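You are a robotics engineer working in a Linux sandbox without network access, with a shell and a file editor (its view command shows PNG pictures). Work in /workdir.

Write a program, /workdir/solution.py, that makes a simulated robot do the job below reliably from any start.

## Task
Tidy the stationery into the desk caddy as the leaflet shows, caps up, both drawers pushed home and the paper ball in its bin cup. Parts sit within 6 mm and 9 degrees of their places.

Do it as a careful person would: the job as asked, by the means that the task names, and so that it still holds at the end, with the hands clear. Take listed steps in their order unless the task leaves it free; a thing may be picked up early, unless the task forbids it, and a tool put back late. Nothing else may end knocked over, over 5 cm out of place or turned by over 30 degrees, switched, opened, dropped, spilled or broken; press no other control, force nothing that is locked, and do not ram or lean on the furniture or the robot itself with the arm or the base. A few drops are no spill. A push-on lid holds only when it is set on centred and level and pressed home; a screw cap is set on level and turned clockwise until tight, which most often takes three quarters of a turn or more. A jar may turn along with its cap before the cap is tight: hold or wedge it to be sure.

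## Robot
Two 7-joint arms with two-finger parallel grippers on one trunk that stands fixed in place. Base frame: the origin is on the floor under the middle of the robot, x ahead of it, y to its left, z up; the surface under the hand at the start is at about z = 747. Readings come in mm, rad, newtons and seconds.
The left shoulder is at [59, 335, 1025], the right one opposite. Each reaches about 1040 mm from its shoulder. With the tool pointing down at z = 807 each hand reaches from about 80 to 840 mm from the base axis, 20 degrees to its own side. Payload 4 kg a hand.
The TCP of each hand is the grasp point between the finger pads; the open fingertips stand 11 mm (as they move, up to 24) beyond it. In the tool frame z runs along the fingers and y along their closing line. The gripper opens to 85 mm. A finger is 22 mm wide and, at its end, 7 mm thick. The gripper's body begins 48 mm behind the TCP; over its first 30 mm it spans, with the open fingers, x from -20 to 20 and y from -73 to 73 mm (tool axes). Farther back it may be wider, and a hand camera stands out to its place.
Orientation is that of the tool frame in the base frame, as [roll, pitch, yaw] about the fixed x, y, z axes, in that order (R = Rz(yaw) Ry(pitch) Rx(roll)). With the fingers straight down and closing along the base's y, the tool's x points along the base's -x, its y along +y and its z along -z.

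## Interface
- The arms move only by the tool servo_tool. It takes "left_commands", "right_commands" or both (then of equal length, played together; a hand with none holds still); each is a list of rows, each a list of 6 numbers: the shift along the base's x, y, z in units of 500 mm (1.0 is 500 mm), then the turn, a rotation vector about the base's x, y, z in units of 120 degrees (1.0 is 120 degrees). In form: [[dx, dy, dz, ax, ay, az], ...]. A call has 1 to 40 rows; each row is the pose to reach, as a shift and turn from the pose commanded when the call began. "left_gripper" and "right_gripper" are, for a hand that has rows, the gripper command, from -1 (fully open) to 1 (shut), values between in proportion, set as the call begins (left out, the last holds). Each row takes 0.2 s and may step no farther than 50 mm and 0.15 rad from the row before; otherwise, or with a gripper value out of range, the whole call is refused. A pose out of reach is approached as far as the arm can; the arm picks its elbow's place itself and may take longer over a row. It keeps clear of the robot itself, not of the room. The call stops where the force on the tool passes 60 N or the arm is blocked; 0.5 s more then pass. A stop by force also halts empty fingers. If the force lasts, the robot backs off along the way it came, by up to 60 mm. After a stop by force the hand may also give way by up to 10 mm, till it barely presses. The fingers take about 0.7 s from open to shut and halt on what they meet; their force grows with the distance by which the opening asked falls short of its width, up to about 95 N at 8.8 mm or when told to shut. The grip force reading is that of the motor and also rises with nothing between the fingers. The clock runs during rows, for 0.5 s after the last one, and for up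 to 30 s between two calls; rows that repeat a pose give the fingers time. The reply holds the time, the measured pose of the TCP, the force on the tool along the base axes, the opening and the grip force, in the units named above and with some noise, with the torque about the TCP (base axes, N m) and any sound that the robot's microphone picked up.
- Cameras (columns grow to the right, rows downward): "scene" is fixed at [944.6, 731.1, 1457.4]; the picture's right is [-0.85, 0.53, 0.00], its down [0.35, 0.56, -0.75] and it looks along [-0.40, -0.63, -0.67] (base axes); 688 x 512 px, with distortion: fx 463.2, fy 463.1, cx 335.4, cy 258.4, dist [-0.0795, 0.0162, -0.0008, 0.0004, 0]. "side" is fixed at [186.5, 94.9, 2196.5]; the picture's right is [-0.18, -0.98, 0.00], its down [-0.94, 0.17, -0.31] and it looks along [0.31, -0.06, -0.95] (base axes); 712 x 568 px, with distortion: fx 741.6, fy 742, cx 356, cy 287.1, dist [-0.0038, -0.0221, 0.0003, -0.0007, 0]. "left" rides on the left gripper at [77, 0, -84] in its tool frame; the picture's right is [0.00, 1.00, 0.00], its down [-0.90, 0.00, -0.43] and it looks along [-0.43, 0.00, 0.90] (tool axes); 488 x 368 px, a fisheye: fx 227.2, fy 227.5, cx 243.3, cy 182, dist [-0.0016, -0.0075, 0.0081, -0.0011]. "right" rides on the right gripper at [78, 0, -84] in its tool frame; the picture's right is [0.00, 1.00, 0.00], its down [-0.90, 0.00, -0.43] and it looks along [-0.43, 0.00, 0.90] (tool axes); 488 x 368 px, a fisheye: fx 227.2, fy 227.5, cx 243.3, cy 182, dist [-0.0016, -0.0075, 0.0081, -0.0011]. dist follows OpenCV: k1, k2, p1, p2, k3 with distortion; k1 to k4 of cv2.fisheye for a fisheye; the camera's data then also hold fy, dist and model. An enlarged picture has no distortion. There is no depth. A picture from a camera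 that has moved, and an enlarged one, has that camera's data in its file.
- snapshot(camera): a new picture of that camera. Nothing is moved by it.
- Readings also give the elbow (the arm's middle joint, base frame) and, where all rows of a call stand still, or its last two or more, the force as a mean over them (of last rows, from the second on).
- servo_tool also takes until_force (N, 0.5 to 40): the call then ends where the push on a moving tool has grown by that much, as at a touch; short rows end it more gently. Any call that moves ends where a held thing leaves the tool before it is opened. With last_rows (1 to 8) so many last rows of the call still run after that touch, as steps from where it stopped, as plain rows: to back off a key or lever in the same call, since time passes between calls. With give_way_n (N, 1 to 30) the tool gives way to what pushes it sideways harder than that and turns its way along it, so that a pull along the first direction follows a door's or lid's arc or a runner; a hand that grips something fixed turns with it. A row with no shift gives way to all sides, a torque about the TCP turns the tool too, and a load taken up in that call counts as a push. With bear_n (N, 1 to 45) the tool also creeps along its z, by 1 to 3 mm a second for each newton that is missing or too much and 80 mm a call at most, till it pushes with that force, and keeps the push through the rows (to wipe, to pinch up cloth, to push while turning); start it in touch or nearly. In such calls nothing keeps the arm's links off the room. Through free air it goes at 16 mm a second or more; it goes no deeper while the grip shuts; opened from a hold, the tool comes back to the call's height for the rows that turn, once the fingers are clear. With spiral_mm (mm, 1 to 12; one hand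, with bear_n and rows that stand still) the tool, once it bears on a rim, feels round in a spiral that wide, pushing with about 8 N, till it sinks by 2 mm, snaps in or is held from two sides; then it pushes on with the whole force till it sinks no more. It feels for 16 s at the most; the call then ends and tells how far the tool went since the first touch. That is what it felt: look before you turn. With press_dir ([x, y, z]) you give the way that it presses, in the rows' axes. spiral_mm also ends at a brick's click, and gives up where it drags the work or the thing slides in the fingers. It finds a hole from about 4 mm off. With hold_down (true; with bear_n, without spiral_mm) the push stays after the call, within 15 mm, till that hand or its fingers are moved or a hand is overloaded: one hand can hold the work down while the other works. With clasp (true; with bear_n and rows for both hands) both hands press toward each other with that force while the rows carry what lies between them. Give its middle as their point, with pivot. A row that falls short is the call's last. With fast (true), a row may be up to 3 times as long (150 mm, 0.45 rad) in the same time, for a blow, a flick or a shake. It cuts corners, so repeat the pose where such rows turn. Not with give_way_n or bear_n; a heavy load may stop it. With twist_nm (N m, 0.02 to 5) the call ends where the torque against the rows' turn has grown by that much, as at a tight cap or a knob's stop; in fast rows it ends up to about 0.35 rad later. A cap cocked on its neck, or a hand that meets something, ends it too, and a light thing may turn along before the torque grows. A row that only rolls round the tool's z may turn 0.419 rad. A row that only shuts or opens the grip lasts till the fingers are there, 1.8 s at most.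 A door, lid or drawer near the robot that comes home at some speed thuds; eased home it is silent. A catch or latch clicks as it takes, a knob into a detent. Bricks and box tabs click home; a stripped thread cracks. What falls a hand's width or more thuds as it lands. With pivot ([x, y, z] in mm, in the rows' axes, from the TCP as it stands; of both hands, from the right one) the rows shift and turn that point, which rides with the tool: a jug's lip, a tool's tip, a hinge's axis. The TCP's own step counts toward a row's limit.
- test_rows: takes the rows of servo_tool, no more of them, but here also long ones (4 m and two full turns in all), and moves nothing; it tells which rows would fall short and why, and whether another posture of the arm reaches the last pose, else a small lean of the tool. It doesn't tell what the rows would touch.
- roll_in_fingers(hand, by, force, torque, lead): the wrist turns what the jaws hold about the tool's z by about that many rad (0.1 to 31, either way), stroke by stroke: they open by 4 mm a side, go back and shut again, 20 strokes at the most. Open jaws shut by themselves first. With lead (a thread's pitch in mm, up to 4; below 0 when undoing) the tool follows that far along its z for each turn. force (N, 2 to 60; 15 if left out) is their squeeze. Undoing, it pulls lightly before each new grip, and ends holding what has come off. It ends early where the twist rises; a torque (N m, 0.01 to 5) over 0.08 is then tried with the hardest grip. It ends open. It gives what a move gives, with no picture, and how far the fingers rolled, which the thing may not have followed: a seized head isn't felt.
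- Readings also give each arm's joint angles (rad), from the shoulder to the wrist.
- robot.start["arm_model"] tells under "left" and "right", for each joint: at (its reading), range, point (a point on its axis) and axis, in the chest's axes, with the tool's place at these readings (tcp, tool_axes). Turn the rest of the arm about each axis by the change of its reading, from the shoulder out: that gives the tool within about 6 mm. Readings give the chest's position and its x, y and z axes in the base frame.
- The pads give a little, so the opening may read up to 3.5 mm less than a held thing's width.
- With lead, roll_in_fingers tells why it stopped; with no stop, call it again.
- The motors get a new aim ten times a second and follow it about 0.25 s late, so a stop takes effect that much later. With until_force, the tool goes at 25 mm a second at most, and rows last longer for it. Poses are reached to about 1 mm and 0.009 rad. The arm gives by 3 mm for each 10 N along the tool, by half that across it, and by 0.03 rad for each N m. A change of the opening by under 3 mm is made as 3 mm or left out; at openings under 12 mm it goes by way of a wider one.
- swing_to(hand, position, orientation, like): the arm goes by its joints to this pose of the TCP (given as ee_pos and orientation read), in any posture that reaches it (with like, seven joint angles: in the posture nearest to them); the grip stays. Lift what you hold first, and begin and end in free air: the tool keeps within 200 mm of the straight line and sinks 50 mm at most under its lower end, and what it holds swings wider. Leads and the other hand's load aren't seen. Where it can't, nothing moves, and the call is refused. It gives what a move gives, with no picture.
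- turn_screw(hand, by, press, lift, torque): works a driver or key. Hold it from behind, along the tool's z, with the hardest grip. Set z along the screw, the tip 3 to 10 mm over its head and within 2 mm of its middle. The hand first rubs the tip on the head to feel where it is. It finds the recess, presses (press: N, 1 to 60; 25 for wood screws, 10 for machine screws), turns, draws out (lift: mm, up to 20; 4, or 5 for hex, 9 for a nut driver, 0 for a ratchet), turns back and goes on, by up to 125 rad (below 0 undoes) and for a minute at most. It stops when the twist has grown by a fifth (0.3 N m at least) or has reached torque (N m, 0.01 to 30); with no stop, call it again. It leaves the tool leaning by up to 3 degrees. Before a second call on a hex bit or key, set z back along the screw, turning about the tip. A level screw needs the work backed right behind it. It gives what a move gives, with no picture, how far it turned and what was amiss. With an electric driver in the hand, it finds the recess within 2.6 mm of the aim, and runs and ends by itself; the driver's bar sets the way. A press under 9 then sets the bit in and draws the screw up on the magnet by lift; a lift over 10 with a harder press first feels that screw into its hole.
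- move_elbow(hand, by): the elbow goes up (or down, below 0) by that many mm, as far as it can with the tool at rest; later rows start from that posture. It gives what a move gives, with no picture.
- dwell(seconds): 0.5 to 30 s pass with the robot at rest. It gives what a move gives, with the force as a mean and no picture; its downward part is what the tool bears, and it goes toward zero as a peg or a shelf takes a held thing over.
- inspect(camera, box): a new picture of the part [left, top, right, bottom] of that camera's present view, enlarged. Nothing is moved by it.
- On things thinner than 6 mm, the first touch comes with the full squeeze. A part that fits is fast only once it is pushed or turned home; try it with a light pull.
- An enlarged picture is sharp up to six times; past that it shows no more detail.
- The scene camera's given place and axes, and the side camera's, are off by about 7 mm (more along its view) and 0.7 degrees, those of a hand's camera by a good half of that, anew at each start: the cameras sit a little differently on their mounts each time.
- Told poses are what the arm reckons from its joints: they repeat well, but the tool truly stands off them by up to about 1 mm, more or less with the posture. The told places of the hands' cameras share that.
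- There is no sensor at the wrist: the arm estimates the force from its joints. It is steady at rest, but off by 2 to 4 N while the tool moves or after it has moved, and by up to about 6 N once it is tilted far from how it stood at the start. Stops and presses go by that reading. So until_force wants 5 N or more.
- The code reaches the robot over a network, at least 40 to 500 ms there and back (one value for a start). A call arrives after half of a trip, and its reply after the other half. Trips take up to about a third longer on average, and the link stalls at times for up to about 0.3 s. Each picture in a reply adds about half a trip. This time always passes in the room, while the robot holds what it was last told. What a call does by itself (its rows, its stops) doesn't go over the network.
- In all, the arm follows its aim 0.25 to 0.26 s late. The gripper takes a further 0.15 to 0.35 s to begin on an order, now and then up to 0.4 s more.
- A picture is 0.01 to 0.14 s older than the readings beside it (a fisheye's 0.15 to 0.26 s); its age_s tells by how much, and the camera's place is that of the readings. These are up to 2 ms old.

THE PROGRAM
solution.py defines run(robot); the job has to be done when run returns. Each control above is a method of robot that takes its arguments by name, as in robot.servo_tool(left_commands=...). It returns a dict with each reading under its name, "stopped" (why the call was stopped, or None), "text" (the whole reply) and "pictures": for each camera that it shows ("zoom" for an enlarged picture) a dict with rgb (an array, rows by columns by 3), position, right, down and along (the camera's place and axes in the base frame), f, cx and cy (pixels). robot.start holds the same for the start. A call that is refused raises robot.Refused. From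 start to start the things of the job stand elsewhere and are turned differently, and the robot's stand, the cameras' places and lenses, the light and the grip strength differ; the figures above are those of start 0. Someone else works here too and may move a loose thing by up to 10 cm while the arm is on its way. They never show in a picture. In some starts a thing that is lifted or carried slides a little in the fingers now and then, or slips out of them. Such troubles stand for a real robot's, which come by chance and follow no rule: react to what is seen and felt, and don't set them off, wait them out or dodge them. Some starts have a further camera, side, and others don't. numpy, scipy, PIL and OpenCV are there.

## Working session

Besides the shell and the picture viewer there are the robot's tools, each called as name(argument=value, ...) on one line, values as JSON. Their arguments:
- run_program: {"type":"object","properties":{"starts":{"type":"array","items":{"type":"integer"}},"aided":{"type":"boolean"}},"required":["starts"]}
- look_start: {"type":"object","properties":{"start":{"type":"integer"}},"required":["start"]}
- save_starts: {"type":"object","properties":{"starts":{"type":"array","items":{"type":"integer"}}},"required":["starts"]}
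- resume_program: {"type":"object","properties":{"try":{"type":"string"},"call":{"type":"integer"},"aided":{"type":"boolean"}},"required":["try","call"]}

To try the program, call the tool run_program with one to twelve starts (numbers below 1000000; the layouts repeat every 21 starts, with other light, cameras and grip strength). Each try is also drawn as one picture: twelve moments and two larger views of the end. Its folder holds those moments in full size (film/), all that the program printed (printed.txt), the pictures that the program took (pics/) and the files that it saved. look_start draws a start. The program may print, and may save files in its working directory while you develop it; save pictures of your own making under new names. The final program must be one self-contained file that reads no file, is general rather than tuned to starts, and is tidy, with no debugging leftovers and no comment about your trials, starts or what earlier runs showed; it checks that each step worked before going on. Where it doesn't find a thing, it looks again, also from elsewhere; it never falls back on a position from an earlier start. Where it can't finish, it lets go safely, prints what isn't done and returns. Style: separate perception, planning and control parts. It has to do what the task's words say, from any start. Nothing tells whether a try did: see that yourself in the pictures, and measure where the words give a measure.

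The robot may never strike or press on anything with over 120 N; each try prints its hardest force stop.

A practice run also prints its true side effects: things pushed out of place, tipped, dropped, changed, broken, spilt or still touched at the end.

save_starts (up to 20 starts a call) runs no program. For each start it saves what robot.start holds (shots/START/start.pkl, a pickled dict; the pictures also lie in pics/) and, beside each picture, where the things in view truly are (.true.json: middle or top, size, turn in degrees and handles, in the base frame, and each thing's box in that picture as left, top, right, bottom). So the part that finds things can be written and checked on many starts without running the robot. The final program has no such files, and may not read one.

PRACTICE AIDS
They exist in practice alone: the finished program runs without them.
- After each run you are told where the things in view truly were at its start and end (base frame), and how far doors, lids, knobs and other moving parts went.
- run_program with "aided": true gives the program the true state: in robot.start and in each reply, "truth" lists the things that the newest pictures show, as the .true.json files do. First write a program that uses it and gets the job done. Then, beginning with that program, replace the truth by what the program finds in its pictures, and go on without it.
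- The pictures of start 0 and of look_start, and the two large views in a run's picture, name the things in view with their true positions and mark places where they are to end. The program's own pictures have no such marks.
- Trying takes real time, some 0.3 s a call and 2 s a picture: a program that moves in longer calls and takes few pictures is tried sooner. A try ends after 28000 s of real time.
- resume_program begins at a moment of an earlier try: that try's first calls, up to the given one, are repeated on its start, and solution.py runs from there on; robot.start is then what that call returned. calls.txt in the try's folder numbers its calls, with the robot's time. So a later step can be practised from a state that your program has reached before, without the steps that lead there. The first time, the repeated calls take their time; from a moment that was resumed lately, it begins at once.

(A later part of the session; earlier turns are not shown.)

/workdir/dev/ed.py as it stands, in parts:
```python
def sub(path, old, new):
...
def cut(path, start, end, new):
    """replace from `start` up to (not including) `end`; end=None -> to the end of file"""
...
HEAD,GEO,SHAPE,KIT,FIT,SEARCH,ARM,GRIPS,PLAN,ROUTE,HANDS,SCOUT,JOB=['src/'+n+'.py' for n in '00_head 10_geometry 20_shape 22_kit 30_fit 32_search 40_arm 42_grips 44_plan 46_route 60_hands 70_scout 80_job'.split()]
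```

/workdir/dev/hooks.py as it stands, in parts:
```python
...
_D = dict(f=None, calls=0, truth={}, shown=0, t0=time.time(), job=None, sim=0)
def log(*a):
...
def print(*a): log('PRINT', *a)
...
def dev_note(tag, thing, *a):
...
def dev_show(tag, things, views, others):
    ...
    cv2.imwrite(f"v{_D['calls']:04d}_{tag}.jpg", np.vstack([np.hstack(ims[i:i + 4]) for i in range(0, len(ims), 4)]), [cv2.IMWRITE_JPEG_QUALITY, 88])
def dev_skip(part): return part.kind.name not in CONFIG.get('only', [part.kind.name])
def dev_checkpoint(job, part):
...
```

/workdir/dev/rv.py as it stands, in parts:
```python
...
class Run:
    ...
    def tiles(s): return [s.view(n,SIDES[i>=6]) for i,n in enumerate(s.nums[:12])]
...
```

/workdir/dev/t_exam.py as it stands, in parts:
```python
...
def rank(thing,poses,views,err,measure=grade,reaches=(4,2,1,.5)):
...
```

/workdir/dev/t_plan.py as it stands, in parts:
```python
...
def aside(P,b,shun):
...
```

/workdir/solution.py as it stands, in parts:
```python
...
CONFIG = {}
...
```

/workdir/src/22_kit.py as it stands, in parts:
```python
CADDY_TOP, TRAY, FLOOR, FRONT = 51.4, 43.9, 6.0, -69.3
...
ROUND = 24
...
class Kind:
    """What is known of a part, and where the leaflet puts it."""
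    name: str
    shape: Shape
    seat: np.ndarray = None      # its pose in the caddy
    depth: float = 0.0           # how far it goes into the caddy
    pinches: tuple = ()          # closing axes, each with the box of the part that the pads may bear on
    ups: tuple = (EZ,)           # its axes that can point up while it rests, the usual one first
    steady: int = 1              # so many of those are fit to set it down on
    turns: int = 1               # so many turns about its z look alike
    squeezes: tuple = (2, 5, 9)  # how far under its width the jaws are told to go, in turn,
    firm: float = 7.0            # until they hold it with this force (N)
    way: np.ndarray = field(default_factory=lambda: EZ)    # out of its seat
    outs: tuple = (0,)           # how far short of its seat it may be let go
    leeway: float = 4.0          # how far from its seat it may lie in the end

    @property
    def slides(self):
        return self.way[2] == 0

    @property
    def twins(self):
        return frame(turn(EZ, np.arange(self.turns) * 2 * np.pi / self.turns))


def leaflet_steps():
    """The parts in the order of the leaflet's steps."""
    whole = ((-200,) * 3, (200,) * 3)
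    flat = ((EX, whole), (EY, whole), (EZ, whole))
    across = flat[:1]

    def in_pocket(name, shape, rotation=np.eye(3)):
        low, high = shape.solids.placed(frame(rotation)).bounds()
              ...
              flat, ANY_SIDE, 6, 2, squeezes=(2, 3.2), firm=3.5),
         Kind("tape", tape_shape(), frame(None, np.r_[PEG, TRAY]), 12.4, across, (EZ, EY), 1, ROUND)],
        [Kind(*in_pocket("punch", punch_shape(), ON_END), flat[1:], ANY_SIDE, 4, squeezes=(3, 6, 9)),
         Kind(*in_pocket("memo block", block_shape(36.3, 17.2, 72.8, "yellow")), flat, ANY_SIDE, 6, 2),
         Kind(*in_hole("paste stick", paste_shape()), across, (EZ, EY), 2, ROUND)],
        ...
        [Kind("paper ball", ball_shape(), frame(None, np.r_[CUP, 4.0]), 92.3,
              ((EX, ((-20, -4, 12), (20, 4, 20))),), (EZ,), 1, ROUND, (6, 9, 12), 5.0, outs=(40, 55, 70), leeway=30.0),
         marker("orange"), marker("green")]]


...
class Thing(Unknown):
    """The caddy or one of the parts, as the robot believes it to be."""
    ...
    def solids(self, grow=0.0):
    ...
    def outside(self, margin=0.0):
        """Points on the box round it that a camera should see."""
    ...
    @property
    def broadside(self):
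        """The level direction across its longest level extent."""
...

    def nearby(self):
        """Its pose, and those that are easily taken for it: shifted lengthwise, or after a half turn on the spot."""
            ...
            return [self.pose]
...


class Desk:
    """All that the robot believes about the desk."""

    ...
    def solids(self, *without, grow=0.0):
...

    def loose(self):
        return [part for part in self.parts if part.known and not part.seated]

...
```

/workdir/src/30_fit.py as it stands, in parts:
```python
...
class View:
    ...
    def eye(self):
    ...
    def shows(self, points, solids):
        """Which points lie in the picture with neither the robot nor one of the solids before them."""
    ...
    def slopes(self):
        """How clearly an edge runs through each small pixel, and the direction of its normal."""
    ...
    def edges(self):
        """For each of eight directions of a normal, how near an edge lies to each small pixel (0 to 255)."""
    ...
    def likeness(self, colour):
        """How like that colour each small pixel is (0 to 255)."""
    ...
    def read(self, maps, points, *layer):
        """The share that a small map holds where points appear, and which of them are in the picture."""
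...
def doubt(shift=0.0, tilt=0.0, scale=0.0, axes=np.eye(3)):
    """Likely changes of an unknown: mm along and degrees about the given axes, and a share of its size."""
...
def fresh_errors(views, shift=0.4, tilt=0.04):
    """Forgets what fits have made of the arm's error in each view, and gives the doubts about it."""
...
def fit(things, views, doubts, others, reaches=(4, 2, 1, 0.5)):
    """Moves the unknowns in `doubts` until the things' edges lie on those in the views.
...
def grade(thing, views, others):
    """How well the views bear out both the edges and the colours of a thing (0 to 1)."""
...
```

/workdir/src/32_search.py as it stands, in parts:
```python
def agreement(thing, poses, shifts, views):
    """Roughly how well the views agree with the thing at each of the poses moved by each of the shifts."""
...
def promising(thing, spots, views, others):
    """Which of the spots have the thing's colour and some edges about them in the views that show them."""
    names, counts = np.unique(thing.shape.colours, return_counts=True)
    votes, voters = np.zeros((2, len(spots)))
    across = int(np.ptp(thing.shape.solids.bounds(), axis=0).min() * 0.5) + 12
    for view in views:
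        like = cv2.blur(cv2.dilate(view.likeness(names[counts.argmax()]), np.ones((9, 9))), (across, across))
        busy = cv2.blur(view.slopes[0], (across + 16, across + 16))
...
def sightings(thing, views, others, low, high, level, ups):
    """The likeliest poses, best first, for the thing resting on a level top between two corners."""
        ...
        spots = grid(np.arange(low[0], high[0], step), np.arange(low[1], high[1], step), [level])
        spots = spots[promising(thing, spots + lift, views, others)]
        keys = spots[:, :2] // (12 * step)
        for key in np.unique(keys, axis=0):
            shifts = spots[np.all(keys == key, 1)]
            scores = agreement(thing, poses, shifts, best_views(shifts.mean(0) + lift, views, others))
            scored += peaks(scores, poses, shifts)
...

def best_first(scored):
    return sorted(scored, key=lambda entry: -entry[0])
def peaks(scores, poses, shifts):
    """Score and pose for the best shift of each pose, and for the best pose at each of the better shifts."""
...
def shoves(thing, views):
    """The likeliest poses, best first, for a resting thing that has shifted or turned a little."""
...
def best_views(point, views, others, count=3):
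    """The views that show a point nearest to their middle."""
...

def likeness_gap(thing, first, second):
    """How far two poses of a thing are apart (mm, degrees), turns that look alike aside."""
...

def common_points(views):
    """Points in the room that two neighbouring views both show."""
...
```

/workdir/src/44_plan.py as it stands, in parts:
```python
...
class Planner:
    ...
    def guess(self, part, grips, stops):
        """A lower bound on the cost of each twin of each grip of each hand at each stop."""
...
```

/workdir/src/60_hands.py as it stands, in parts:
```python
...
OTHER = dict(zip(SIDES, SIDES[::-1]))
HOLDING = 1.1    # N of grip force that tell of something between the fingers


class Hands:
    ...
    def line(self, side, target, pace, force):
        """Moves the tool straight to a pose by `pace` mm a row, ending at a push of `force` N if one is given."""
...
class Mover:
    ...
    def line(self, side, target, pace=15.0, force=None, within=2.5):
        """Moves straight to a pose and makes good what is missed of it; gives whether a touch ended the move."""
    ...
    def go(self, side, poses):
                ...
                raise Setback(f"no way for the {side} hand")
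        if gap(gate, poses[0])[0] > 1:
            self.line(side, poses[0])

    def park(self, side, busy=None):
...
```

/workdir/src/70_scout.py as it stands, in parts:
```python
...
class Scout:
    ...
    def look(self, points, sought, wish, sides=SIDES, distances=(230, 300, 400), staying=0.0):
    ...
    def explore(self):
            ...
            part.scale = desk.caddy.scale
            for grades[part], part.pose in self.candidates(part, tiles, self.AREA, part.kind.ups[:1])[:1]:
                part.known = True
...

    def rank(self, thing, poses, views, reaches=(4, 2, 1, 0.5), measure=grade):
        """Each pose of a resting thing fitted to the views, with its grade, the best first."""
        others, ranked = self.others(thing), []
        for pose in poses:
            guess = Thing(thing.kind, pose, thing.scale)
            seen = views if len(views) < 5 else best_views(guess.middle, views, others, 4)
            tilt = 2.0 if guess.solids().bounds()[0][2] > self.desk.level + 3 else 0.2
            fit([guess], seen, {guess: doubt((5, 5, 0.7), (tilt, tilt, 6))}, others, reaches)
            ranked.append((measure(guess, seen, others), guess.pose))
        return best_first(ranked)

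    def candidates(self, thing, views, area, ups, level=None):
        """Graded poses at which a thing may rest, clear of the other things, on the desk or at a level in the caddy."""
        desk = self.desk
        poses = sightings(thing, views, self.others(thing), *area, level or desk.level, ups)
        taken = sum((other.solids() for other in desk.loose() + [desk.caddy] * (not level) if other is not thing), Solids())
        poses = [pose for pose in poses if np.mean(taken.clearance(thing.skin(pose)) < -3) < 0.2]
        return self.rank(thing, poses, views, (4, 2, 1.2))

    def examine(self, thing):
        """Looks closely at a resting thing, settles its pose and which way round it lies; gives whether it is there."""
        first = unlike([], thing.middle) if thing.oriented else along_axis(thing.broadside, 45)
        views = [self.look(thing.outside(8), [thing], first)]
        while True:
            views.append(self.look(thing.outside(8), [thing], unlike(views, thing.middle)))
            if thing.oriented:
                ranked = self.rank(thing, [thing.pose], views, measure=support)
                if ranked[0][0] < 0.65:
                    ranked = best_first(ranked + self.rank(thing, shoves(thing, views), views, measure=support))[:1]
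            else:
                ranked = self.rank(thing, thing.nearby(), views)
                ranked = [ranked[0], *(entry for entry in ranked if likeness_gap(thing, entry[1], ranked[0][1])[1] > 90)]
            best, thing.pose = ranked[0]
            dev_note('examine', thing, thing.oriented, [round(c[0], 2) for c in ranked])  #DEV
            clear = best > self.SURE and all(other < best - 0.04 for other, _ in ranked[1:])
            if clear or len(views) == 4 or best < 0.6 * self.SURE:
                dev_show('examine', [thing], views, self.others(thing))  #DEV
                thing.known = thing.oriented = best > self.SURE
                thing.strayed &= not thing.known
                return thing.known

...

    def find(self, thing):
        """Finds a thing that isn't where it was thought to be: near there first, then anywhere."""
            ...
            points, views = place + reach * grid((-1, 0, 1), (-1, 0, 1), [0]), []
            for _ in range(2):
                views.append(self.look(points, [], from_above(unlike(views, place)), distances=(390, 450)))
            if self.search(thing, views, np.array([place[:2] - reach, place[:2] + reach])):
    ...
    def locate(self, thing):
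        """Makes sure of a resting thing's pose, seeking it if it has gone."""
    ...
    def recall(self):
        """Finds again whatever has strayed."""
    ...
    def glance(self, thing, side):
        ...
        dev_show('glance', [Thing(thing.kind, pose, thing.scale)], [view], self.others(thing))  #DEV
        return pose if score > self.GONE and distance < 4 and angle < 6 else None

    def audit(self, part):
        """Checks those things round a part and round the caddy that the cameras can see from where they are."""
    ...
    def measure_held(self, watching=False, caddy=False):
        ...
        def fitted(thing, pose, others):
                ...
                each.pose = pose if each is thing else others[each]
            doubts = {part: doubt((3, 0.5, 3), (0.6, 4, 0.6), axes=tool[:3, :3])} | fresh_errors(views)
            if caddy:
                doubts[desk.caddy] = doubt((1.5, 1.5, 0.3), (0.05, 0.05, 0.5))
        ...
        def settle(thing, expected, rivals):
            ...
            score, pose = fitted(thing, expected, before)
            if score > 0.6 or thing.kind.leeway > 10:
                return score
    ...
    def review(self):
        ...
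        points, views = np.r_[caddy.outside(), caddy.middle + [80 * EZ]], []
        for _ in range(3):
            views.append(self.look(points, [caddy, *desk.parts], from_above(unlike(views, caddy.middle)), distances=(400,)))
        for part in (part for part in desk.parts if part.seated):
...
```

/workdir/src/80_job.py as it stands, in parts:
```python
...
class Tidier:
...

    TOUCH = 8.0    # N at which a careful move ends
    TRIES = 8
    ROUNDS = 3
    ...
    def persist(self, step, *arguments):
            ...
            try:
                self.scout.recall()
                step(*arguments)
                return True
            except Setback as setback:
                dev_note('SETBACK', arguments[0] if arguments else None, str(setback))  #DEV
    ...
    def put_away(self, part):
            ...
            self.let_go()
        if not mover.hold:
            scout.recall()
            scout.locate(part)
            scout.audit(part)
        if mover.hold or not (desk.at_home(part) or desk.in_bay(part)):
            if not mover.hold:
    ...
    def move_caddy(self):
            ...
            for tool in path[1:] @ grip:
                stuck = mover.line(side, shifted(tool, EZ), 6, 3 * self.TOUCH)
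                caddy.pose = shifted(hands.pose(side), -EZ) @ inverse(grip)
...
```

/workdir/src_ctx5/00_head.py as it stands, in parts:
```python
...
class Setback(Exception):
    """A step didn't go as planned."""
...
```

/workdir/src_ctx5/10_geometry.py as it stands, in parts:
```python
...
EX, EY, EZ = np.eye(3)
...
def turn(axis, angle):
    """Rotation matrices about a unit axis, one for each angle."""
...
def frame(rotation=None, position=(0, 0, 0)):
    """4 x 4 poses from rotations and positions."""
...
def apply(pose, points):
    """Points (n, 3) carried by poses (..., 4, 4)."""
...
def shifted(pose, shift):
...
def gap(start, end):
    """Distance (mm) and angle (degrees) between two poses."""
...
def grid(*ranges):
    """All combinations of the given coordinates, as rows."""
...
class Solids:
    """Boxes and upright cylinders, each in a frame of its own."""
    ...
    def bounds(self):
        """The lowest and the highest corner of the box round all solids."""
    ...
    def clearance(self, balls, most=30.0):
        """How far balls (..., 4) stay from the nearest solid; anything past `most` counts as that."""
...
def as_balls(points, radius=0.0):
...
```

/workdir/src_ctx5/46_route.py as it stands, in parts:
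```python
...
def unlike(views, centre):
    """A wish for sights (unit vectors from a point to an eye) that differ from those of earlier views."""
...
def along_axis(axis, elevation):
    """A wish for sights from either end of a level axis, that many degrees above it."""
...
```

View /workdir/my/a.png

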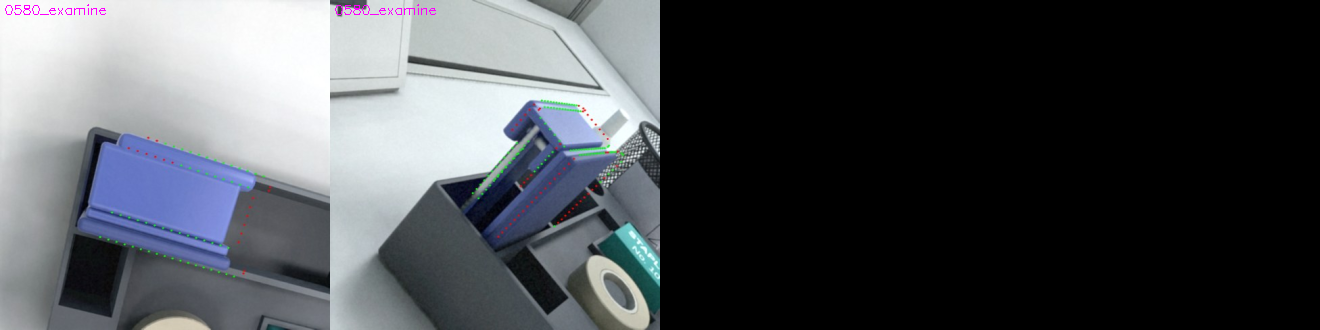

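```bash
cd /workdir && python3 - <<'E'
exec(open('/workdir/dev/ed.py').read())
sub(SCOUT,"""            fit([guess], seen, {guess: doubt((5, 5, 0.7), (tilt, tilt, 6))}, others, reaches)
            ranked.append((measure(guess, seen, others), guess.pose))
""","""            fit([guess], seen, {guess: doubt((5, 5, 0.7), (tilt, tilt, 6))} | fresh_errors(seen), others, reaches)
            ranked.append((measure(guess, seen, others), guess.pose))
            fresh_errors(seen)
""")
sub(SCOUT,"""                if ranked[0][0] < 0.65:
                    ranked = best_first(""","""                if ranked[0][0] < 0.65:
                    ranked += self.rank(thing, [thing.pose], views, (1.5, 0.8, 0.5), support)
                    ranked = best_first(""")
sub(SCOUT,"score > self.GONE and distance < 4 and angle < 6","score > self.GONE and distance < 2.5 + 4 * score and angle < 6")
sub(SCOUT,"""            doubts = {part: doubt((3, 0.5, 3), (0.6, 4, 0.6), axes=tool[:3, :3])} | fresh_errors(views)
""","""            doubts = fresh_errors(views)
            if not part.kind.crumpled:
                doubts[part] = doubt((3, 0.5, 3), (0.6, 4, 0.6), axes=tool[:3, :3])
""")
sub(SCOUT,"score > 0.6 or thing.kind.leeway > 10","score > 0.6 or thing.kind.crumpled")
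sub(KIT,"""    leeway: float = 4.0          # how far from its seat it may lie in the end
""","""    leeway: float = 4.0          # how far from its seat it may lie in the end
    crumpled: bool = False       # its outline is too vague to measure it between the fingers
""")
sub(KIT,"""(EZ,), 1, ROUND, (6, 9, 12), 5.0, outs=(40, 55, 70), leeway=30.0),""","""(EZ,), 1, ROUND, (6, 9, 12), 5.0,
              outs=(40, 55, 70), leeway=30.0, crumpled=True),""")
sub(HANDS,"""        if gap(gate, poses[0])[0] > 1:
            self.line(side, poses[0])
""","""        if gap(gate, poses[0])[0] > 1 and self.line(side, poses[0], 5, TOUCH):
            self.line(side, gate)
            raise Setback(f"the {side} hand met something on its way down")
""")
sub(HANDS,"HOLDING = 1.1    # N of grip force that tell of something between the fingers\n","HOLDING = 1.1    # N of grip force that tell of something between the fingers\nTOUCH = 8.0      # N at which a careful move ends\n")
sub(JOB,"    TOUCH = 8.0    # N at which a careful move ends\n","")
s=open(JOB).read().replace("self.TOUCH","TOUCH"); open(JOB,'w').write(s)
sub(JOB,"""        if not mover.hold:
            scout.recall()
            scout.locate(part)
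            scout.audit(part)
""","""        scout.recall()
        scout.locate(desk.caddy if mover.hold else part)
        scout.audit(part)
""")
E
python3 - <<'E'
import glob,re
seen=set()
for f in sorted(glob.glob('/workdir/runs/0[12]*/log.txt')):
    t0=None;last=None
    for l in open(f):
        m=re.match(r' *(\d+) +(\d+) +line  \w 1 \[0\. 0\. 0\.\] \[(.*?)\] F .* w ([\d.]+) ([\d.]+) ([\d.]+)',l)
        if m and float(m[5])>2: t0=int(m[2]); n=int(m[1]); p0=m[3]
        if 'left the tool' in l and t0: last=(int(l.split()[1])-t0,int(l.split()[0])-n,l[12:75])
        if 'SETBACK' in l and 'slipped' in l: print(f[14:25],l.split('the ')[1].split(' slipped')[0],last); last=None
E
```

```text
014_start1/ paper ball None
015_start64 staple box None
015_start83 grey drawer (9, 5, '   swing l [670.3  23.2 892.8] qerr 0.23 perr 36.7 0.1 stopped ')
017_start63 black drawer (8, 5, '   swing r [547.7 -47.8 835.5] qerr 0.11 perr 5.7 0.0 stopped (')
017_start63 staple box None
017_start65 punch (15, 7, '   swing l [769.6 211.3 861.8] qerr 0.02 perr 1.6 0.1 stopped (')
023_start72 paper ball (3, 2, '   line  r 3 [ 0.   0.2 29.5] [ 566.9 -274.5  825.8] F [-2.0, 2')
025_start70 punch (2, 1, '   line  l 5 [-0.22  0.21 45.17] [592.2 463.1 812.8] F [-0.3, -')
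025_start73 paste stick (29, 15, '    swing r [573.   53.1 928.3] qerr 0.25 perr 105.5 0.1 stoppe')
026_start73 paper ball (2, 1, '   line  r 5 [ 0.02  0.15 45.14] [ 672.7 -247.2  832.9] F [-0.1')
026_start81 memo block (2, 1, '   line  r 5 [-0.13  0.14 44.81] [ 699.7 -218.   857.6] F [-2.6')
026_start81 punch (12, 6, '   swing l [496.8  36.  885.3] qerr 0.39 perr 49.1 0.1 stopped ')
026_start81 punch (14, 7, '   swing l [ 511.3 -111.8  899.9] qerr 0.79 perr 161.7 0.0 stop')
026_start81 punch (6, 4, '   swing r [498.8 -43.3 937.9] qerr 0.03 perr 0.5 0.3 stopped (')
026_start81 paste stick (7, 4, '   swing r [ 703.6 -279.9  916.9] qerr 0.05 perr 12.1 0.1 stopp')
026_start81 paper ball (3, 1, '   line  r 5 [-0.03 -0.23 45.85] [ 513.8 -228.9  829.4] F [-3.6')
```

```bash
cd /workdir && sed -n 75,146p src/30_fit.py; sed -n 1,61p src/10_geometry.py; cat dev/build.py; grep -n "^ROUND\|^ANY_SIDE\|^CADDY_TOP\|TRAY" src/22_kit.py | head -5
```

```text
    def inside(self, pixels, border=3):
        u, v = pixels[..., 0], pixels[..., 1]
        return (u > border) & (v > border) & (u < self.size[0] - 1 - border) & (v < self.size[1] - 1 - border)

    def sample(self, pixels):
        """The picture's colours at pixels (n, m, 2)."""
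        return cv2.remap(self.image, pixels.astype(np.float32), None, cv2.INTER_LINEAR, borderMode=cv2.BORDER_REPLICATE)

    def shows(self, points, solids):
        """Which points lie in the picture with neither the robot nor one of the solids before them."""
        seen = self.inside(self.project(points)[0])
        seen[seen] = ~balls_hide(self.balls, points[seen], self.eye)
        seen[seen] = ~solids.hides(points[seen], self.eye)
        return seen

    @cached_property
    def small(self):
        """The picture at about a pixel to the millimetre, with the desk's white as 1."""
        small = cv2.resize(self.image, None, fx=self.shrink, fy=self.shrink, interpolation=cv2.INTER_AREA)
        small /= self.camera.white
        return small / np.clip(np.percentile(small.mean(-1), 75), 0.75, 1.4)

    @cached_property
    def slopes(self):
        """How clearly an edge runs through each small pixel, and the direction of its normal."""
        level = np.log(self.small + 0.15)
        dx, dy = cv2.Sobel(level, -1, 1, 0) / 8, cv2.Sobel(level, -1, 0, 1) / 8
        xx, yy, xy = np.mean(dx * dx, -1), np.mean(dy * dy, -1), np.mean(dx * dy, -1)
        steep = np.sqrt(xx + yy)
        steep -= cv2.blur(cv2.erode(steep, np.ones((7, 7))), (5, 5))
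        return np.clip((steep - 1.5 * np.median(steep)) / 0.022, 0, 1), 0.5 * np.arctan2(2 * xy, xx - yy)

    @cached_property
    def edges(self):
        """For each of eight directions of a normal, how near an edge lies to each small pixel (0 to 255)."""
        clear, normal = self.slopes
        maps = []
        for direction in np.arange(8) * np.pi / 8:
            along = cv2.blur(clear * np.clip(np.cos(2 * (normal - direction)), 0, 1) ** 2, (3, 3))
            spread = cv2.GaussianBlur(cv2.dilate(along, np.ones((3, 3))), (0, 0), 1.6)
            maps.append(np.clip(400 * (spread - 0.5 * cv2.blur(spread, (17, 17))), 0, 255).astype(np.uint8))
        return np.array(maps)

    def tint(self):
        """How much bluer each small pixel is than its surroundings; white paper stands out so from the desk."""
        small = cv2.blur(self.small, (3, 3)) + 0.02
        blue = np.clip(128 + 400 * np.log(small[..., 2] / small[..., :2].mean(-1)), 0, 255).astype(np.uint8)
        return (cv2.dilate(cv2.medianBlur(blue, 9), np.ones((5, 5))) - cv2.medianBlur(blue, 71).astype(float)) / 400

    def likeness(self, colour):
        """How like that colour each small pixel is (0 to 255)."""
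        if colour not in self._likeness:
            hue, saturation, value = cv2.split(cv2.cvtColor(self.small, cv2.COLOR_RGB2HSV))
            hues, saturations, values = COLOURS[colour]
            like = within(saturation, saturations, 0.08) * within(value, values, 0.14)
            if hues:
                like *= within((hue - np.mean(hues) + 180) % 360 - 180 + np.mean(hues), hues, 10)
            if colour == "paper":
                creased = within(cv2.blur(self.slopes[0], (7, 7)), (0.2, 9), 0.3)
                like *= np.minimum(0.8 * within(self.tint(), (0.022, 0.25), 0.024) + 0.45 * creased, 1)
            self._likeness[colour] = (255 * like).astype(np.uint8)
        return self._likeness[colour]

    def read(self, maps, points, *layer):
        """The share that a small map holds where points appear, and which of them are in the picture."""
        pixels = self.project(points)[0]
        small = ((pixels + 0.5) * self.shrink).clip(0, np.array(maps.shape[:-3:-1]) - 1).astype(int)
        seen = self.inside(pixels)
        return maps[(*layer, small[..., 1], small[..., 0])] * seen / 255, seen


def balls_hide(balls, points, eye):
# ======================================================================================
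# Geometry
# ======================================================================================

EX, EY, EZ = np.eye(3)


def unit(v):
    v = np.asarray(v, float)
    return v / np.maximum(np.linalg.norm(v, axis=-1, keepdims=True), 1e-12)


def turn(axis, angle):
    """Rotation matrices about a unit axis, one for each angle."""
    k = np.array([[0, -axis[2], axis[1]], [axis[2], 0, -axis[0]], [-axis[1], axis[0], 0]], float)
    angle = np.asarray(angle, float)[..., None, None]
    return np.eye(3) + np.sin(angle) * k + (1 - np.cos(angle)) * (k @ k)


def frame(rotation=None, position=(0, 0, 0)):
    """4 x 4 poses from rotations and positions."""
    rotation = np.eye(3) if rotation is None else np.asarray(rotation, float)
    position = np.asarray(position, float)
    pose = np.zeros(np.broadcast_shapes(rotation.shape[:-2], position.shape[:-1]) + (4, 4))
    pose[..., :3, :3], pose[..., :3, 3], pose[..., 3, 3] = rotation, position, 1
    return pose


def inverse(pose):
    back = np.swapaxes(pose[..., :3, :3], -1, -2)
    return frame(back, -(back @ pose[..., :3, 3, None])[..., 0])


def apply(pose, points):
    """Points (n, 3) carried by poses (..., 4, 4)."""
    return np.asarray(points, float) @ np.swapaxes(pose[..., :3, :3], -1, -2) + pose[..., None, :3, 3]


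def shifted(pose, shift):
    out = np.array(pose, float)
    out[..., :3, 3] += shift
    return out


def nudged(pose, step):
    """The pose shifted by step[:3] and turned about its own origin by the rotation vector step[3:]."""
    return frame(Rotation.from_rotvec(step[3:]).as_matrix() @ pose[:3, :3], pose[:3, 3] + step[:3])


def step_between(start, end):
    """The step that `nudged` needs to take one pose to another."""
    spin = Rotation.from_matrix(end[:3, :3] @ start[:3, :3].T).as_rotvec()
    return np.r_[end[:3, 3] - start[:3, 3], spin]


def gap(start, end):
    """Distance (mm) and angle (degrees) between two poses."""
    step = step_between(start, end)
    return np.linalg.norm(step[:3]), np.degrees(np.linalg.norm(step[3:]))


"""build.py final | build.py [key=python-value ...]"""
import sys,glob,re
src='\n\n'.join(open(p).read() for p in sorted(glob.glob('/workdir/src/*.py')))
if sys.argv[1:]==['final']:
    src=''.join(l.replace('#FINAL ','') for l in src.splitlines(True) if '#DEV' not in l)
else:
    cfg={k:v for k,v in (a.split('=',1) for a in sys.argv[1:])}
    extra=open(cfg.pop('extra')).read() if 'extra' in cfg else ''
    if 'only' in cfg: cfg['only']=cfg['only'].split(',')
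    src+='\n\nCONFIG = '+repr(cfg)+'\n'+open('/workdir/dev/hooks.py').read()+extra
compile(src,'solution.py','exec'); open('/workdir/solution.py','w').write(src); print(len(src.splitlines()),'lines')
1:CADDY_TOP, TRAY, FLOOR, FRONT = 51.4, 43.9, 6.0, -69.3
20:    shape.solid(np.r_[-half, 0], np.r_[half, TRAY])
22:        shape.solid(np.r_[low, TRAY], np.r_[high, CADDY_TOP])
33:    shape.rim((-58, -66, TRAY), (58, 25, TRAY), EZ, 1)
34:    shape.field((-55, -62, TRAY), (55, 20, TRAY), EZ, "dark")
```

```bash
cd /workdir && cp -r src src_ctx7 && python3 - <<'E'
exec(open('/workdir/dev/ed.py').read())
sub(SEARCH,"def best_first(scored):",'''def haunts(thing, views, others, low, high, count):
    """So many points between two corners round which the views show most of the thing's colour beside edges."""
    spots = grid(*(np.arange(a, b, 6.0) for a, b in zip(low, high)))
    extents = np.sort(np.ptp(thing.shape.solids.bounds(), axis=0))
    signs = []
    for view in views:
        busy = cv2.dilate(cv2.blur(view.slopes[0], (3, 3)), np.ones((9, 9)))
        signs.append(cv2.GaussianBlur(view.likeness(thing.shape.colour) * busy, (0, 0), extents[1:].mean() / 5))
    for hiding, keep in ((False, 40 * count), (True, count)):
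        sums, seers = np.zeros((2, len(spots)))
        for view, sign in zip(views, signs):
            shares, seen = view.read(sign, spots)
            seen = view.shows(spots, others) if hiding else seen
            sums += np.log(shares + 0.02) * seen
            seers += seen
        scores = np.where(seers > 1, (sums - 1) / (seers + 0.3), -np.inf)
        if hiding:
            scores[others.clearance(as_balls(spots)) < extents[0] / 2 - 6] = -np.inf
        spots = spots[np.argsort(-scores)[:min(keep, np.count_nonzero(scores > -3))]]
    return spots


def tumbles(thing, views, others, low, high):
    """The likeliest poses, best first, for the thing lying any way up with its middle between two corners."""
    rng, centre = np.random.default_rng(0), thing.shape.centre * thing.scale
    count = 1 if thing.kind.crumpled else 150 if thing.kind.turns == ROUND else 1200
    spins = frame(Rotation.random(count, random_state=rng).as_matrix() if count > 1 else [np.eye(3)]) @ frame(None, -centre)
    spots, scored = haunts(thing, views, others, low, high, min(500000 // count, 3000)), []
    for shifts in cells(spots, 48):
        near = best_views(shifts.mean(0), views, others)
        for poses in np.array_split(spins, count // 200 + 1):
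            scored += peaks(agreement(thing, poses, shifts, near), poses, shifts)

    def climbed(pose, step):
        middle = apply(pose, [centre])[0]
        turns = Rotation.from_rotvec(rng.normal(0, 1.6 * step / thing.radius, (24, 3)) * (np.arange(24) > 0)[:, None])
        poses, shifts = frame(turns.as_matrix()[:count], middle) @ shifted(pose, -middle), step * grid(*[(-1, 0, 1)] * 3)
        score, pose = best_first(peaks(agreement(thing, poses, shifts, best_views(middle, views, others)), poses, shifts))[0]
        skin = thing.skin(pose)
        return score * np.mean(np.minimum(others.clearance(skin), skin[:, 2] - low[2]) > -2 * step) ** 2, pose

    for step, keep in ((4, 150), (3.5, 80), (3, 40), (2.5, 25), (2, 16), (1.5, 16)):
        scored = [climbed(pose, step) for pose in distinct(thing, best_first(scored), (8, 15), keep)]
    return distinct(thing, best_first(scored), (8, 15), 10)


def cells(spots, size):
    """The spots in groups that each lie within a cube of that size."""
    keys = spots // size
    return [spots[np.all(keys == key, 1)] for key in np.unique(keys, axis=0)]


def best_first(scored):''')
sub(SEARCH,"""        spots = spots[promising(thing, spots + lift, views, others)]
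        keys = spots[:, :2] // (12 * step)
        for key in np.unique(keys, axis=0):
            shifts = spots[np.all(keys == key, 1)]
""","""        for shifts in cells(spots[promising(thing, spots + lift, views, others)], 12 * step):
""")
sub(SEARCH,"""    names, counts = np.unique(thing.shape.colours, return_counts=True)
""","")
sub(SEARCH,"view.likeness(names[counts.argmax()])","view.likeness(thing.shape.colour)")
sub(SHAPE,"""    @cached_property
    def bulk(self):""",'''    @cached_property
    def colour(self):
        """The colour of most of it."""
        names, counts = np.unique(self.colours, return_counts=True)
        return names[counts.argmax()]

    @cached_property
    def bulk(self):''')
cut(SEARCH,"def likeness_gap(","def common_points",'''def likeness_gap(thing, poses, other):
    """How far poses (..., 4, 4) of a thing are from another one (mm, degrees), turns that look alike aside."""
    middle = [thing.shape.centre * thing.scale]
    distance = np.linalg.norm(apply(poses, middle) - apply(other, middle), axis=(-2, -1))
    if thing.kind.turns == ROUND:
        cosine = poses[..., :3, 2] @ other[:3, 2]
    else:
        cosine = (np.einsum("...ij,tij->...t", poses[..., :3, :3], (other @ thing.kind.twins)[:, :3, :3]).max(-1) - 1) / 2
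    return distance, np.degrees(np.arccos(np.clip(cosine, -1, 1)))


def distinct(thing, ranked, apart=(14, 25), count=6):
    """The best of the scored poses that differ from one another by so many mm or degrees."""
    poses, kept = np.array([pose for score, pose in ranked if score >= 0.5 * ranked[0][0]]), []
    while len(poses) and len(kept) < count:
        kept.append(poses[0])
        distances, angles = likeness_gap(thing, poses, poses[0])
        poses = poses[(distances > apart[0]) | (angles > apart[1])]
    return kept


''')
E
cat > dev/t_tumble.py <<'E'
exec(open('/workdir/dev/rv.py').read())
def rank(thing,poses,views,others):
    out=[]
    for pose in poses:
        g=Thing(thing.kind,pose,thing.scale); seen=best_views(g.middle,views,others,4)
        fit([g],seen,{g:doubt(5,8)}|fresh_errors(seen),others,(5,3,2,1.2)); out.append((grade(g,seen,others),g.pose)); fresh_errors(seen)
    return best_first(out)
for d in sys.argv[1:]:
    R=Run(d); V=R.tiles(); D=Desk(); TH=[D.caddy]+D.parts
    for t,v in zip(TH,R.st['things']): t.pose,t.scale=v[:2]
    for t in D.parts:
        others=sum((u.solids(.5) for u in TH if u is not t),R.leaflet); t0=time.time()
        P=tumbles(t,V,others,np.r_[t.middle[:2]-130,R.level],np.r_[t.middle[:2]+170,R.level+130]); t1=time.time()
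        rk=rank(t,P,V,others)
        print(d,t.kind.name.ljust(16),f'{t1-t0:.0f}s',' '.join(f'{s:.2f}({likeness_gap(t,p,t.pose)[0]:.0f},{likeness_gap(t,p,t.pose)[1]:.0f})' for s,p in rk[:5]),flush=True)
E
OMP_NUM_THREADS=1 python3 dev/t_tumble.py 026_start81 > /tmp/o1 2>&1 & OMP_NUM_THREADS=1 python3 dev/t_tumble.py 026_start88; wait; cat /tmp/o1
```

```text
026_start88 grey drawer      21s 0.80(1,2) 0.75(0,179) 0.71(3,7) 0.66(3,180) 0.55(5,172)
026_start88 black drawer     17s 0.84(1,179) 0.74(2,179) 0.55(2,180) 0.55(2,180) 0.44(20,79)
026_start88 staple box       13s 0.84(0,1) 0.84(0,179) 0.53(2,126) 0.53(2,55) 0.52(3,72)
026_start88 tape             9s 0.78(0,177) 0.77(1,2)
026_start88 punch            15s 0.66(1,5) 0.66(2,6) 0.63(1,175) 0.59(4,168) 0.58(7,167)
026_start88 memo block       13s 0.82(1,90) 0.81(2,90) 0.81(3,0) 0.79(1,90) 0.79(1,180)
026_start88 paste stick      6s 0.81(5,5) 0.77(9,5)
026_start88 correction fluid 14s 0.67(4,2) 0.55(137,21) 0.54(132,152) 0.49(147,22) 0.49(136,27)
026_start88 stapler          16s 0.76(2,178) 0.76(0,1) 0.76(0,176) 0.67(1,178) 0.63(0,180)
026_start88 paper ball       2s 0.79(3,6) 0.79(2,7) 0.42(46,1)
026_start88 orange marker    1s 0.72(37,119) 0.58(50,118) 0.38(46,60)
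026_start88 green marker     7s 0.81(1,1) 0.81(2,2) 0.55(1,177) 0.50(4,168)
026_start81 grey drawer      18s 0.78(1,2) 0.78(1,179) 0.74(1,180) 0.74(1,180) 0.74(1,180)
026_start81 black drawer     21s 0.73(2,178) 0.68(2,179) 0.56(3,1) 0.52(2,180) 0.50(11,16)
026_start81 staple box       13s 0.80(2,179) 0.80(2,1) 0.52(4,156) 0.52(19,108) 0.50(27,103)
026_start81 tape             7s 0.69(1,176) 0.68(1,5) 0.67(0,4)
026_start81 punch            16s 0.74(0,1) 0.66(2,177) 0.64(5,165) 0.64(6,4) 0.57(5,179)
026_start81 memo block       15s 0.84(0,90) 0.84(0,90) 0.84(0,0) 0.84(0,180)
026_start81 paste stick      7s 0.73(13,17) 0.63(17,17) 0.60(15,161) 0.55(18,24)
026_start81 correction fluid 13s 0.71(2,2) 0.50(7,5) 0.46(6,166) 0.41(161,91) 0.40(157,95)
026_start81 stapler          22s 0.51(3,167) 0.51(4,160) 0.50(4,159) 0.50(5,180) 0.49(4,16)
026_start81 paper ball       1s 0.51(4,1) 0.50(5,2)
026_start81 orange marker    7s 0.61(5,1) 0.43(6,177) 0.39(6,9)
026_start81 green marker     9s 0.67(3,1)
```

```bash
cd /workdir && python3 - <<'E'
exec(open('/workdir/dev/ed.py').read())
cut(KIT,"    def nearby(self):","class Desk:",'''    @property
    def askew(self):
        """Whether it leans instead of resting on one of its sides."""
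        up = np.abs(self.pose[2, :3])
        return up.max() < 0.998 and (self.kind.turns != ROUND or up[2] > 0.06)

    def nearby(self):
        """Its pose, and those that are easily taken for it: shifted lengthwise, or after a half turn on the spot."""
        axes = self.pose[:3, :3].T if self.strayed or self.askew else [EZ]
        turned = [frame(turn(axis, np.pi), self.middle) @ shifted(self.pose, -self.middle) for axis in axes]
        turned = [pose for pose in turned if likeness_gap(self, pose, self.pose)[1] > 90 and not self.kind.crumpled]
        shifts = (0, -6, 6, -13, 13) if turned else (0,)
        return [shifted(pose, shift * self.lengthwise) for pose in (self.pose, *turned) for shift in shifts]


''')
cut(KIT,"    def broadside(self):","    @property\n    def askew",'''    def lengthwise(self):
        """That of its axes along which it reaches farthest over the desk."""
        reaches = np.linalg.norm(self.pose[:2, :3], axis=0) * np.ptp(self.shape.solids.bounds(), axis=0)
        return self.pose[:3, reaches.argmax()]

''')
cut(SCOUT,"    def rank(self","    def find(self",'''    def rank(self, thing, poses, views, reaches=(4, 2, 1, 0.5), measure=grade):
        """Each pose of a resting thing fitted to the views, with its grade, the best first."""
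        others, ranked = self.others(thing), []
        for pose in poses:
            guess = Thing(thing.kind, pose, thing.scale)
            seen = views if len(views) < 5 else best_views(guess.middle, views, others, 4)
            tilt = 2.0 if guess.solids().bounds()[0][2] > self.desk.level + 3 else 0.2
            likely = doubt(5, 6) if guess.askew else doubt((5, 5, 0.7), (tilt, tilt, 6))
            fit([guess], seen, {guess: likely} | fresh_errors(seen), others, reaches)
            ranked.append((measure(guess, seen, others), guess.pose))
            fresh_errors(seen)
        return best_first(ranked)

    def guesses(self, thing, views, area):
        """Batches of likely poses: flat on the desk, the usual side up first; any way up; flat on the caddy."""
        desk, others, ups = self.desk, self.others(thing), thing.kind.ups
        yield sightings(thing, views, others, *area, desk.level, ups[:1])
        if thing is not desk.caddy:
            yield sightings(thing, views, others, *area, desk.level, ups[1:])
            yield tumbles(thing, views, others, *np.c_[area, (desk.level, desk.level + 140)])
            top = np.clip(np.array(desk.caddy.solids().bounds())[:, :2], *area)
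            for height in (CADDY_TOP, TRAY, FLOOR):
                yield sightings(thing, views, others, *top, desk.level + height * thing.scale, ups)

    def candidates(self, thing, views, area):
        """Batches of graded poses at which a thing may rest, neither afloat nor inside another thing."""
        for poses in self.guesses(thing, views, area):
            yield [entry for entry in self.rank(thing, poses, views, (4, 2, 1.2)) if self.desk.bears(thing, entry[1])]

    def examine(self, thing):
        """Looks closely at a resting thing, settles its pose and which way round it lies; gives whether it is there."""
        first = unlike([], thing.middle) if thing.oriented else along_axis(np.cross(EZ, thing.lengthwise), 45)
        views = [self.look(thing.outside(8), [thing], first)]
        while True:
            views.append(self.look(thing.outside(8), [thing], unlike(views, thing.middle)))
            if thing.oriented:
                ranked = self.rank(thing, [thing.pose], views, measure=support)
                if ranked[0][0] < 0.65:
                    ranked += self.rank(thing, [thing.pose], views, (1.5, 0.8, 0.5), support)
                    ranked = best_first(ranked + self.rank(thing, shoves(thing, views), views, measure=support))[:1]
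            else:
                ranked = best_first((score + 0.05 * min(pose[2, 2], 0), pose)
                                    for score, pose in self.rank(thing, thing.nearby(), views))
                ranked = [ranked[0], *(entry for entry in ranked if likeness_gap(thing, entry[1], ranked[0][1])[1] > 90)]
            best, thing.pose = ranked[0]
            dev_note('examine', thing, thing.oriented, [round(c[0], 2) for c in ranked[:6]], round(np.degrees(np.arccos(thing.pose[2, 2].clip(-1, 1)))))  #DEV
            clear = best > self.SURE and all(other < best - 0.04 for other, _ in ranked[1:])
            if clear or len(views) == 4 or best < 0.6 * self.SURE:
                dev_show('examine', [thing], views, self.others(thing))  #DEV
                thing.known = thing.oriented = best > self.SURE
                thing.strayed &= not thing.known
                return thing.known

    def search(self, thing, views, area):
        """Examines the poses that the views suggest for a thing, the convincing ones at once; gives whether it is found."""
        last, ranked = thing.pose, []
        thing.known = thing.oriented = False
        dev_search(self, thing, views, area)  #DEV

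        def confirmed(pose):
            thing.pose, thing.known = pose, True
            if not self.examine(thing):
                thing.pose = last
            return thing.known

        for batch in self.candidates(thing, views, area):
            dev_note('search', None, thing.kind.name, [(round(c[0], 2), Thing(thing.kind, c[1]).middle.round(), round(np.degrees(np.arccos(c[1][2, 2].clip(-1, 1))))) for c in batch[:3]])  #DEV
            if batch and batch[0][0] > 0.7 and confirmed(batch.pop(0)[1]):
                return True
            ranked += [entry for entry in batch if entry[0] > 0.2]
        return any(map(confirmed, distinct(thing, best_first(ranked))))

''')
sub(SCOUT,"in self.candidates(part, tiles, self.AREA, part.kind.ups[:1])[:1]:","in next(self.candidates(part, tiles, self.AREA))[:1]:")
sub(SCOUT,"""            for _ in range(2):
                views.append(self.look(points, [], from_above""","""            for _ in range(3):
                views.append(self.look(points, [self.desk.caddy], from_above""")
sub(KIT,"    def loose(self):",'''    def bears(self, thing, pose):
        """Whether the desk or another thing would bear a thing at a pose, without its being sunk into them."""
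        skin = thing.skin(pose)
        things = [other for other in [self.caddy, *self.parts] if other.known and other is not thing]
        solids = sum((other.solids() for other in things if not (other.seated and thing is self.caddy)), Solids())
        gaps = np.minimum(solids.clearance(skin), skin[:, 2] - self.level)
        return gaps.min() < 7 and np.mean(gaps < -4) < 0.15

    def loose(self):''')
s=open('dev/hooks.py').read()
s=s.replace("def dev_skip(","""def dev_search(scout, thing, views, area):
    if not CONFIG.get('save'): return
    d = scout.desk
    pickle.dump(dict(name=thing.kind.name, area=area, truth=_D.get('now'), level=d.level, leaflet=(d.leaflet.poses, d.leaflet.halves, d.leaflet.rounds),
        things=[(t.pose, t.scale, t.known, t.stowed, t.oriented) for t in [d.caddy] + d.parts],
        views=[dict(image=v.image.astype(np.float16), focal=v.focal, centre=v.centre, told=v.told, tool=v.tool, balls=v.balls, grain=v.grain, shrink=v.shrink, size=v.size, cam=(v.camera.pose, v.camera.white)) for v in views]), open(f"search{_D['calls']:04d}.pkl", 'wb'))
def dev_skip(""")
open('dev/hooks.py','w').write(s)
E
sed -n 1,60p src/22_kit.py; grep -n "broadside" src/*.py
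```

```text
CADDY_TOP, TRAY, FLOOR, FRONT = 51.4, 43.9, 6.0, -69.3
CUP, PEG = (132.4, 19.3), (-27.8, -21.0)
POCKETS = {"punch": ((-86.25, 28.05), (-26.9, 66.3)), "memo block": ((-23.87, 28.05), (52.72, 66.3)),
           "stapler": ((-86.25, -7.45), (-61.44, 25.0))}
HOLES = {"correction fluid": ((-73.85, -43.0), 12.23), "paste stick": ((71.0, 47.1), 13.38),
         "orange marker": ((73.9, 0.0), 9.0), "green marker": ((73.9, -44.0), 9.0)}
BAYS = {"grey drawer": -29.73, "black drawer": 29.73}


def walls(low, high, thickness):
    """The corners, in plan, of four walls just inside a rectangle."""
    (x0, y0), (x1, y1) = low, high
    return ((low, (x0 + thickness, y1)), ((x1 - thickness, y0), high),
            (low, (x1, y0 + thickness)), ((x0, y1 - thickness), high))


def caddy_shape():
    """x runs toward the bin cup; the drawers open toward -y."""
    shape, half = Shape(), np.array([89.3, -FRONT])
    shape.solid(np.r_[-half, 0], np.r_[half, TRAY])
    for low, high in ((-half, (-58, half[1])), ((58, FRONT), half), ((-58, 25), (58, half[1])), ((-58, FRONT), (58, -66))):
        shape.solid(np.r_[low, TRAY], np.r_[high, CADDY_TOP])
    for out, along in ((EX, EY), (-EX, EY), (EY, EX), (-EY, EX)):
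        side, run = out * np.r_[half, 0], along * np.r_[half - 4, 0]
        shape.line(side - run, side + run, -EZ, out)
        top = side - 1.2 * out + (CADDY_TOP - 1.2) * EZ
        shape.line(top - run, top + run, EZ, out, 1.2)
    for a, b in itertools.product((-1, 1), repeat=2):
        corner = (half - 4) * (a, b)
        shape.line(np.r_[corner, 4], np.r_[corner, 49], a * EX, b * EY, 4.0)
    for low, high in [*POCKETS.values(), ((-58, -66), (58, 25))]:
        shape.rim(np.r_[low, CADDY_TOP], np.r_[high, CADDY_TOP], EZ)
    shape.rim((-58, -66, TRAY), (58, 25, TRAY), EZ, 1)
    shape.field((-55, -62, TRAY), (55, 20, TRAY), EZ, "dark")
    for x in (-74, 74):
        shape.field((x - 10, -62, CADDY_TOP), (x + 10, 62, CADDY_TOP), EZ, "dark")
    for centre, radius in HOLES.values():
        shape.ring(np.r_[centre, CADDY_TOP], radius, 1, -1)
    for x in BAYS.values():
        shape.rim((x - 28.23, FRONT, 5.3), (x + 28.23, FRONT, 40.75), -EY)
    shape.ring(np.r_[PEG, 56.25], 8.53, 1, 0)
    shape.ring(np.r_[PEG, 53.4], 11.43, 1, 1)
    shape.post(PEG, 10.0, TRAY, 56.25)
    shape.rim((12.5, -48.8, 48.5), (47.0, 6.8, 48.5), EZ)
    for low, high in walls((10.5, -50.8), (49.0, 8.8), 2.0):
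        shape.solid(np.r_[low, TRAY], np.r_[high, 48.5])
    shape.ring(np.r_[CUP, 94.3], 41.4, 1, 1, 2.0)
    shape.ring(np.r_[CUP, 1.0], 40.0, -1, 1)
    for spin in turn(EZ, np.radians(np.arange(0, 360, 30))):
        shape.solids += Solids(frame(spin, np.r_[CUP, 48] + 40.3 * spin[:, 0]), (1.7, 11.3, 48.2), [False])
    return shape


def drawer_shape(colour):
    """The knob points to -y."""
    shape = Shape()
    shape.box((-27.1, -37, 0), (27.1, 53.7, 34), fillet=0.3)
    shape.solids = Solids()
    for low, high in (((-27.1, -37, 0), (27.1, 53.7, 2)), ((-27.1, -37, 0), (27.1, -34.9, 34)),
                      ((-27.1, 51.4, 0), (27.1, 53.7, 34)), ((-27.1, -37, 0), (-24.9, 53.7, 34)),
```

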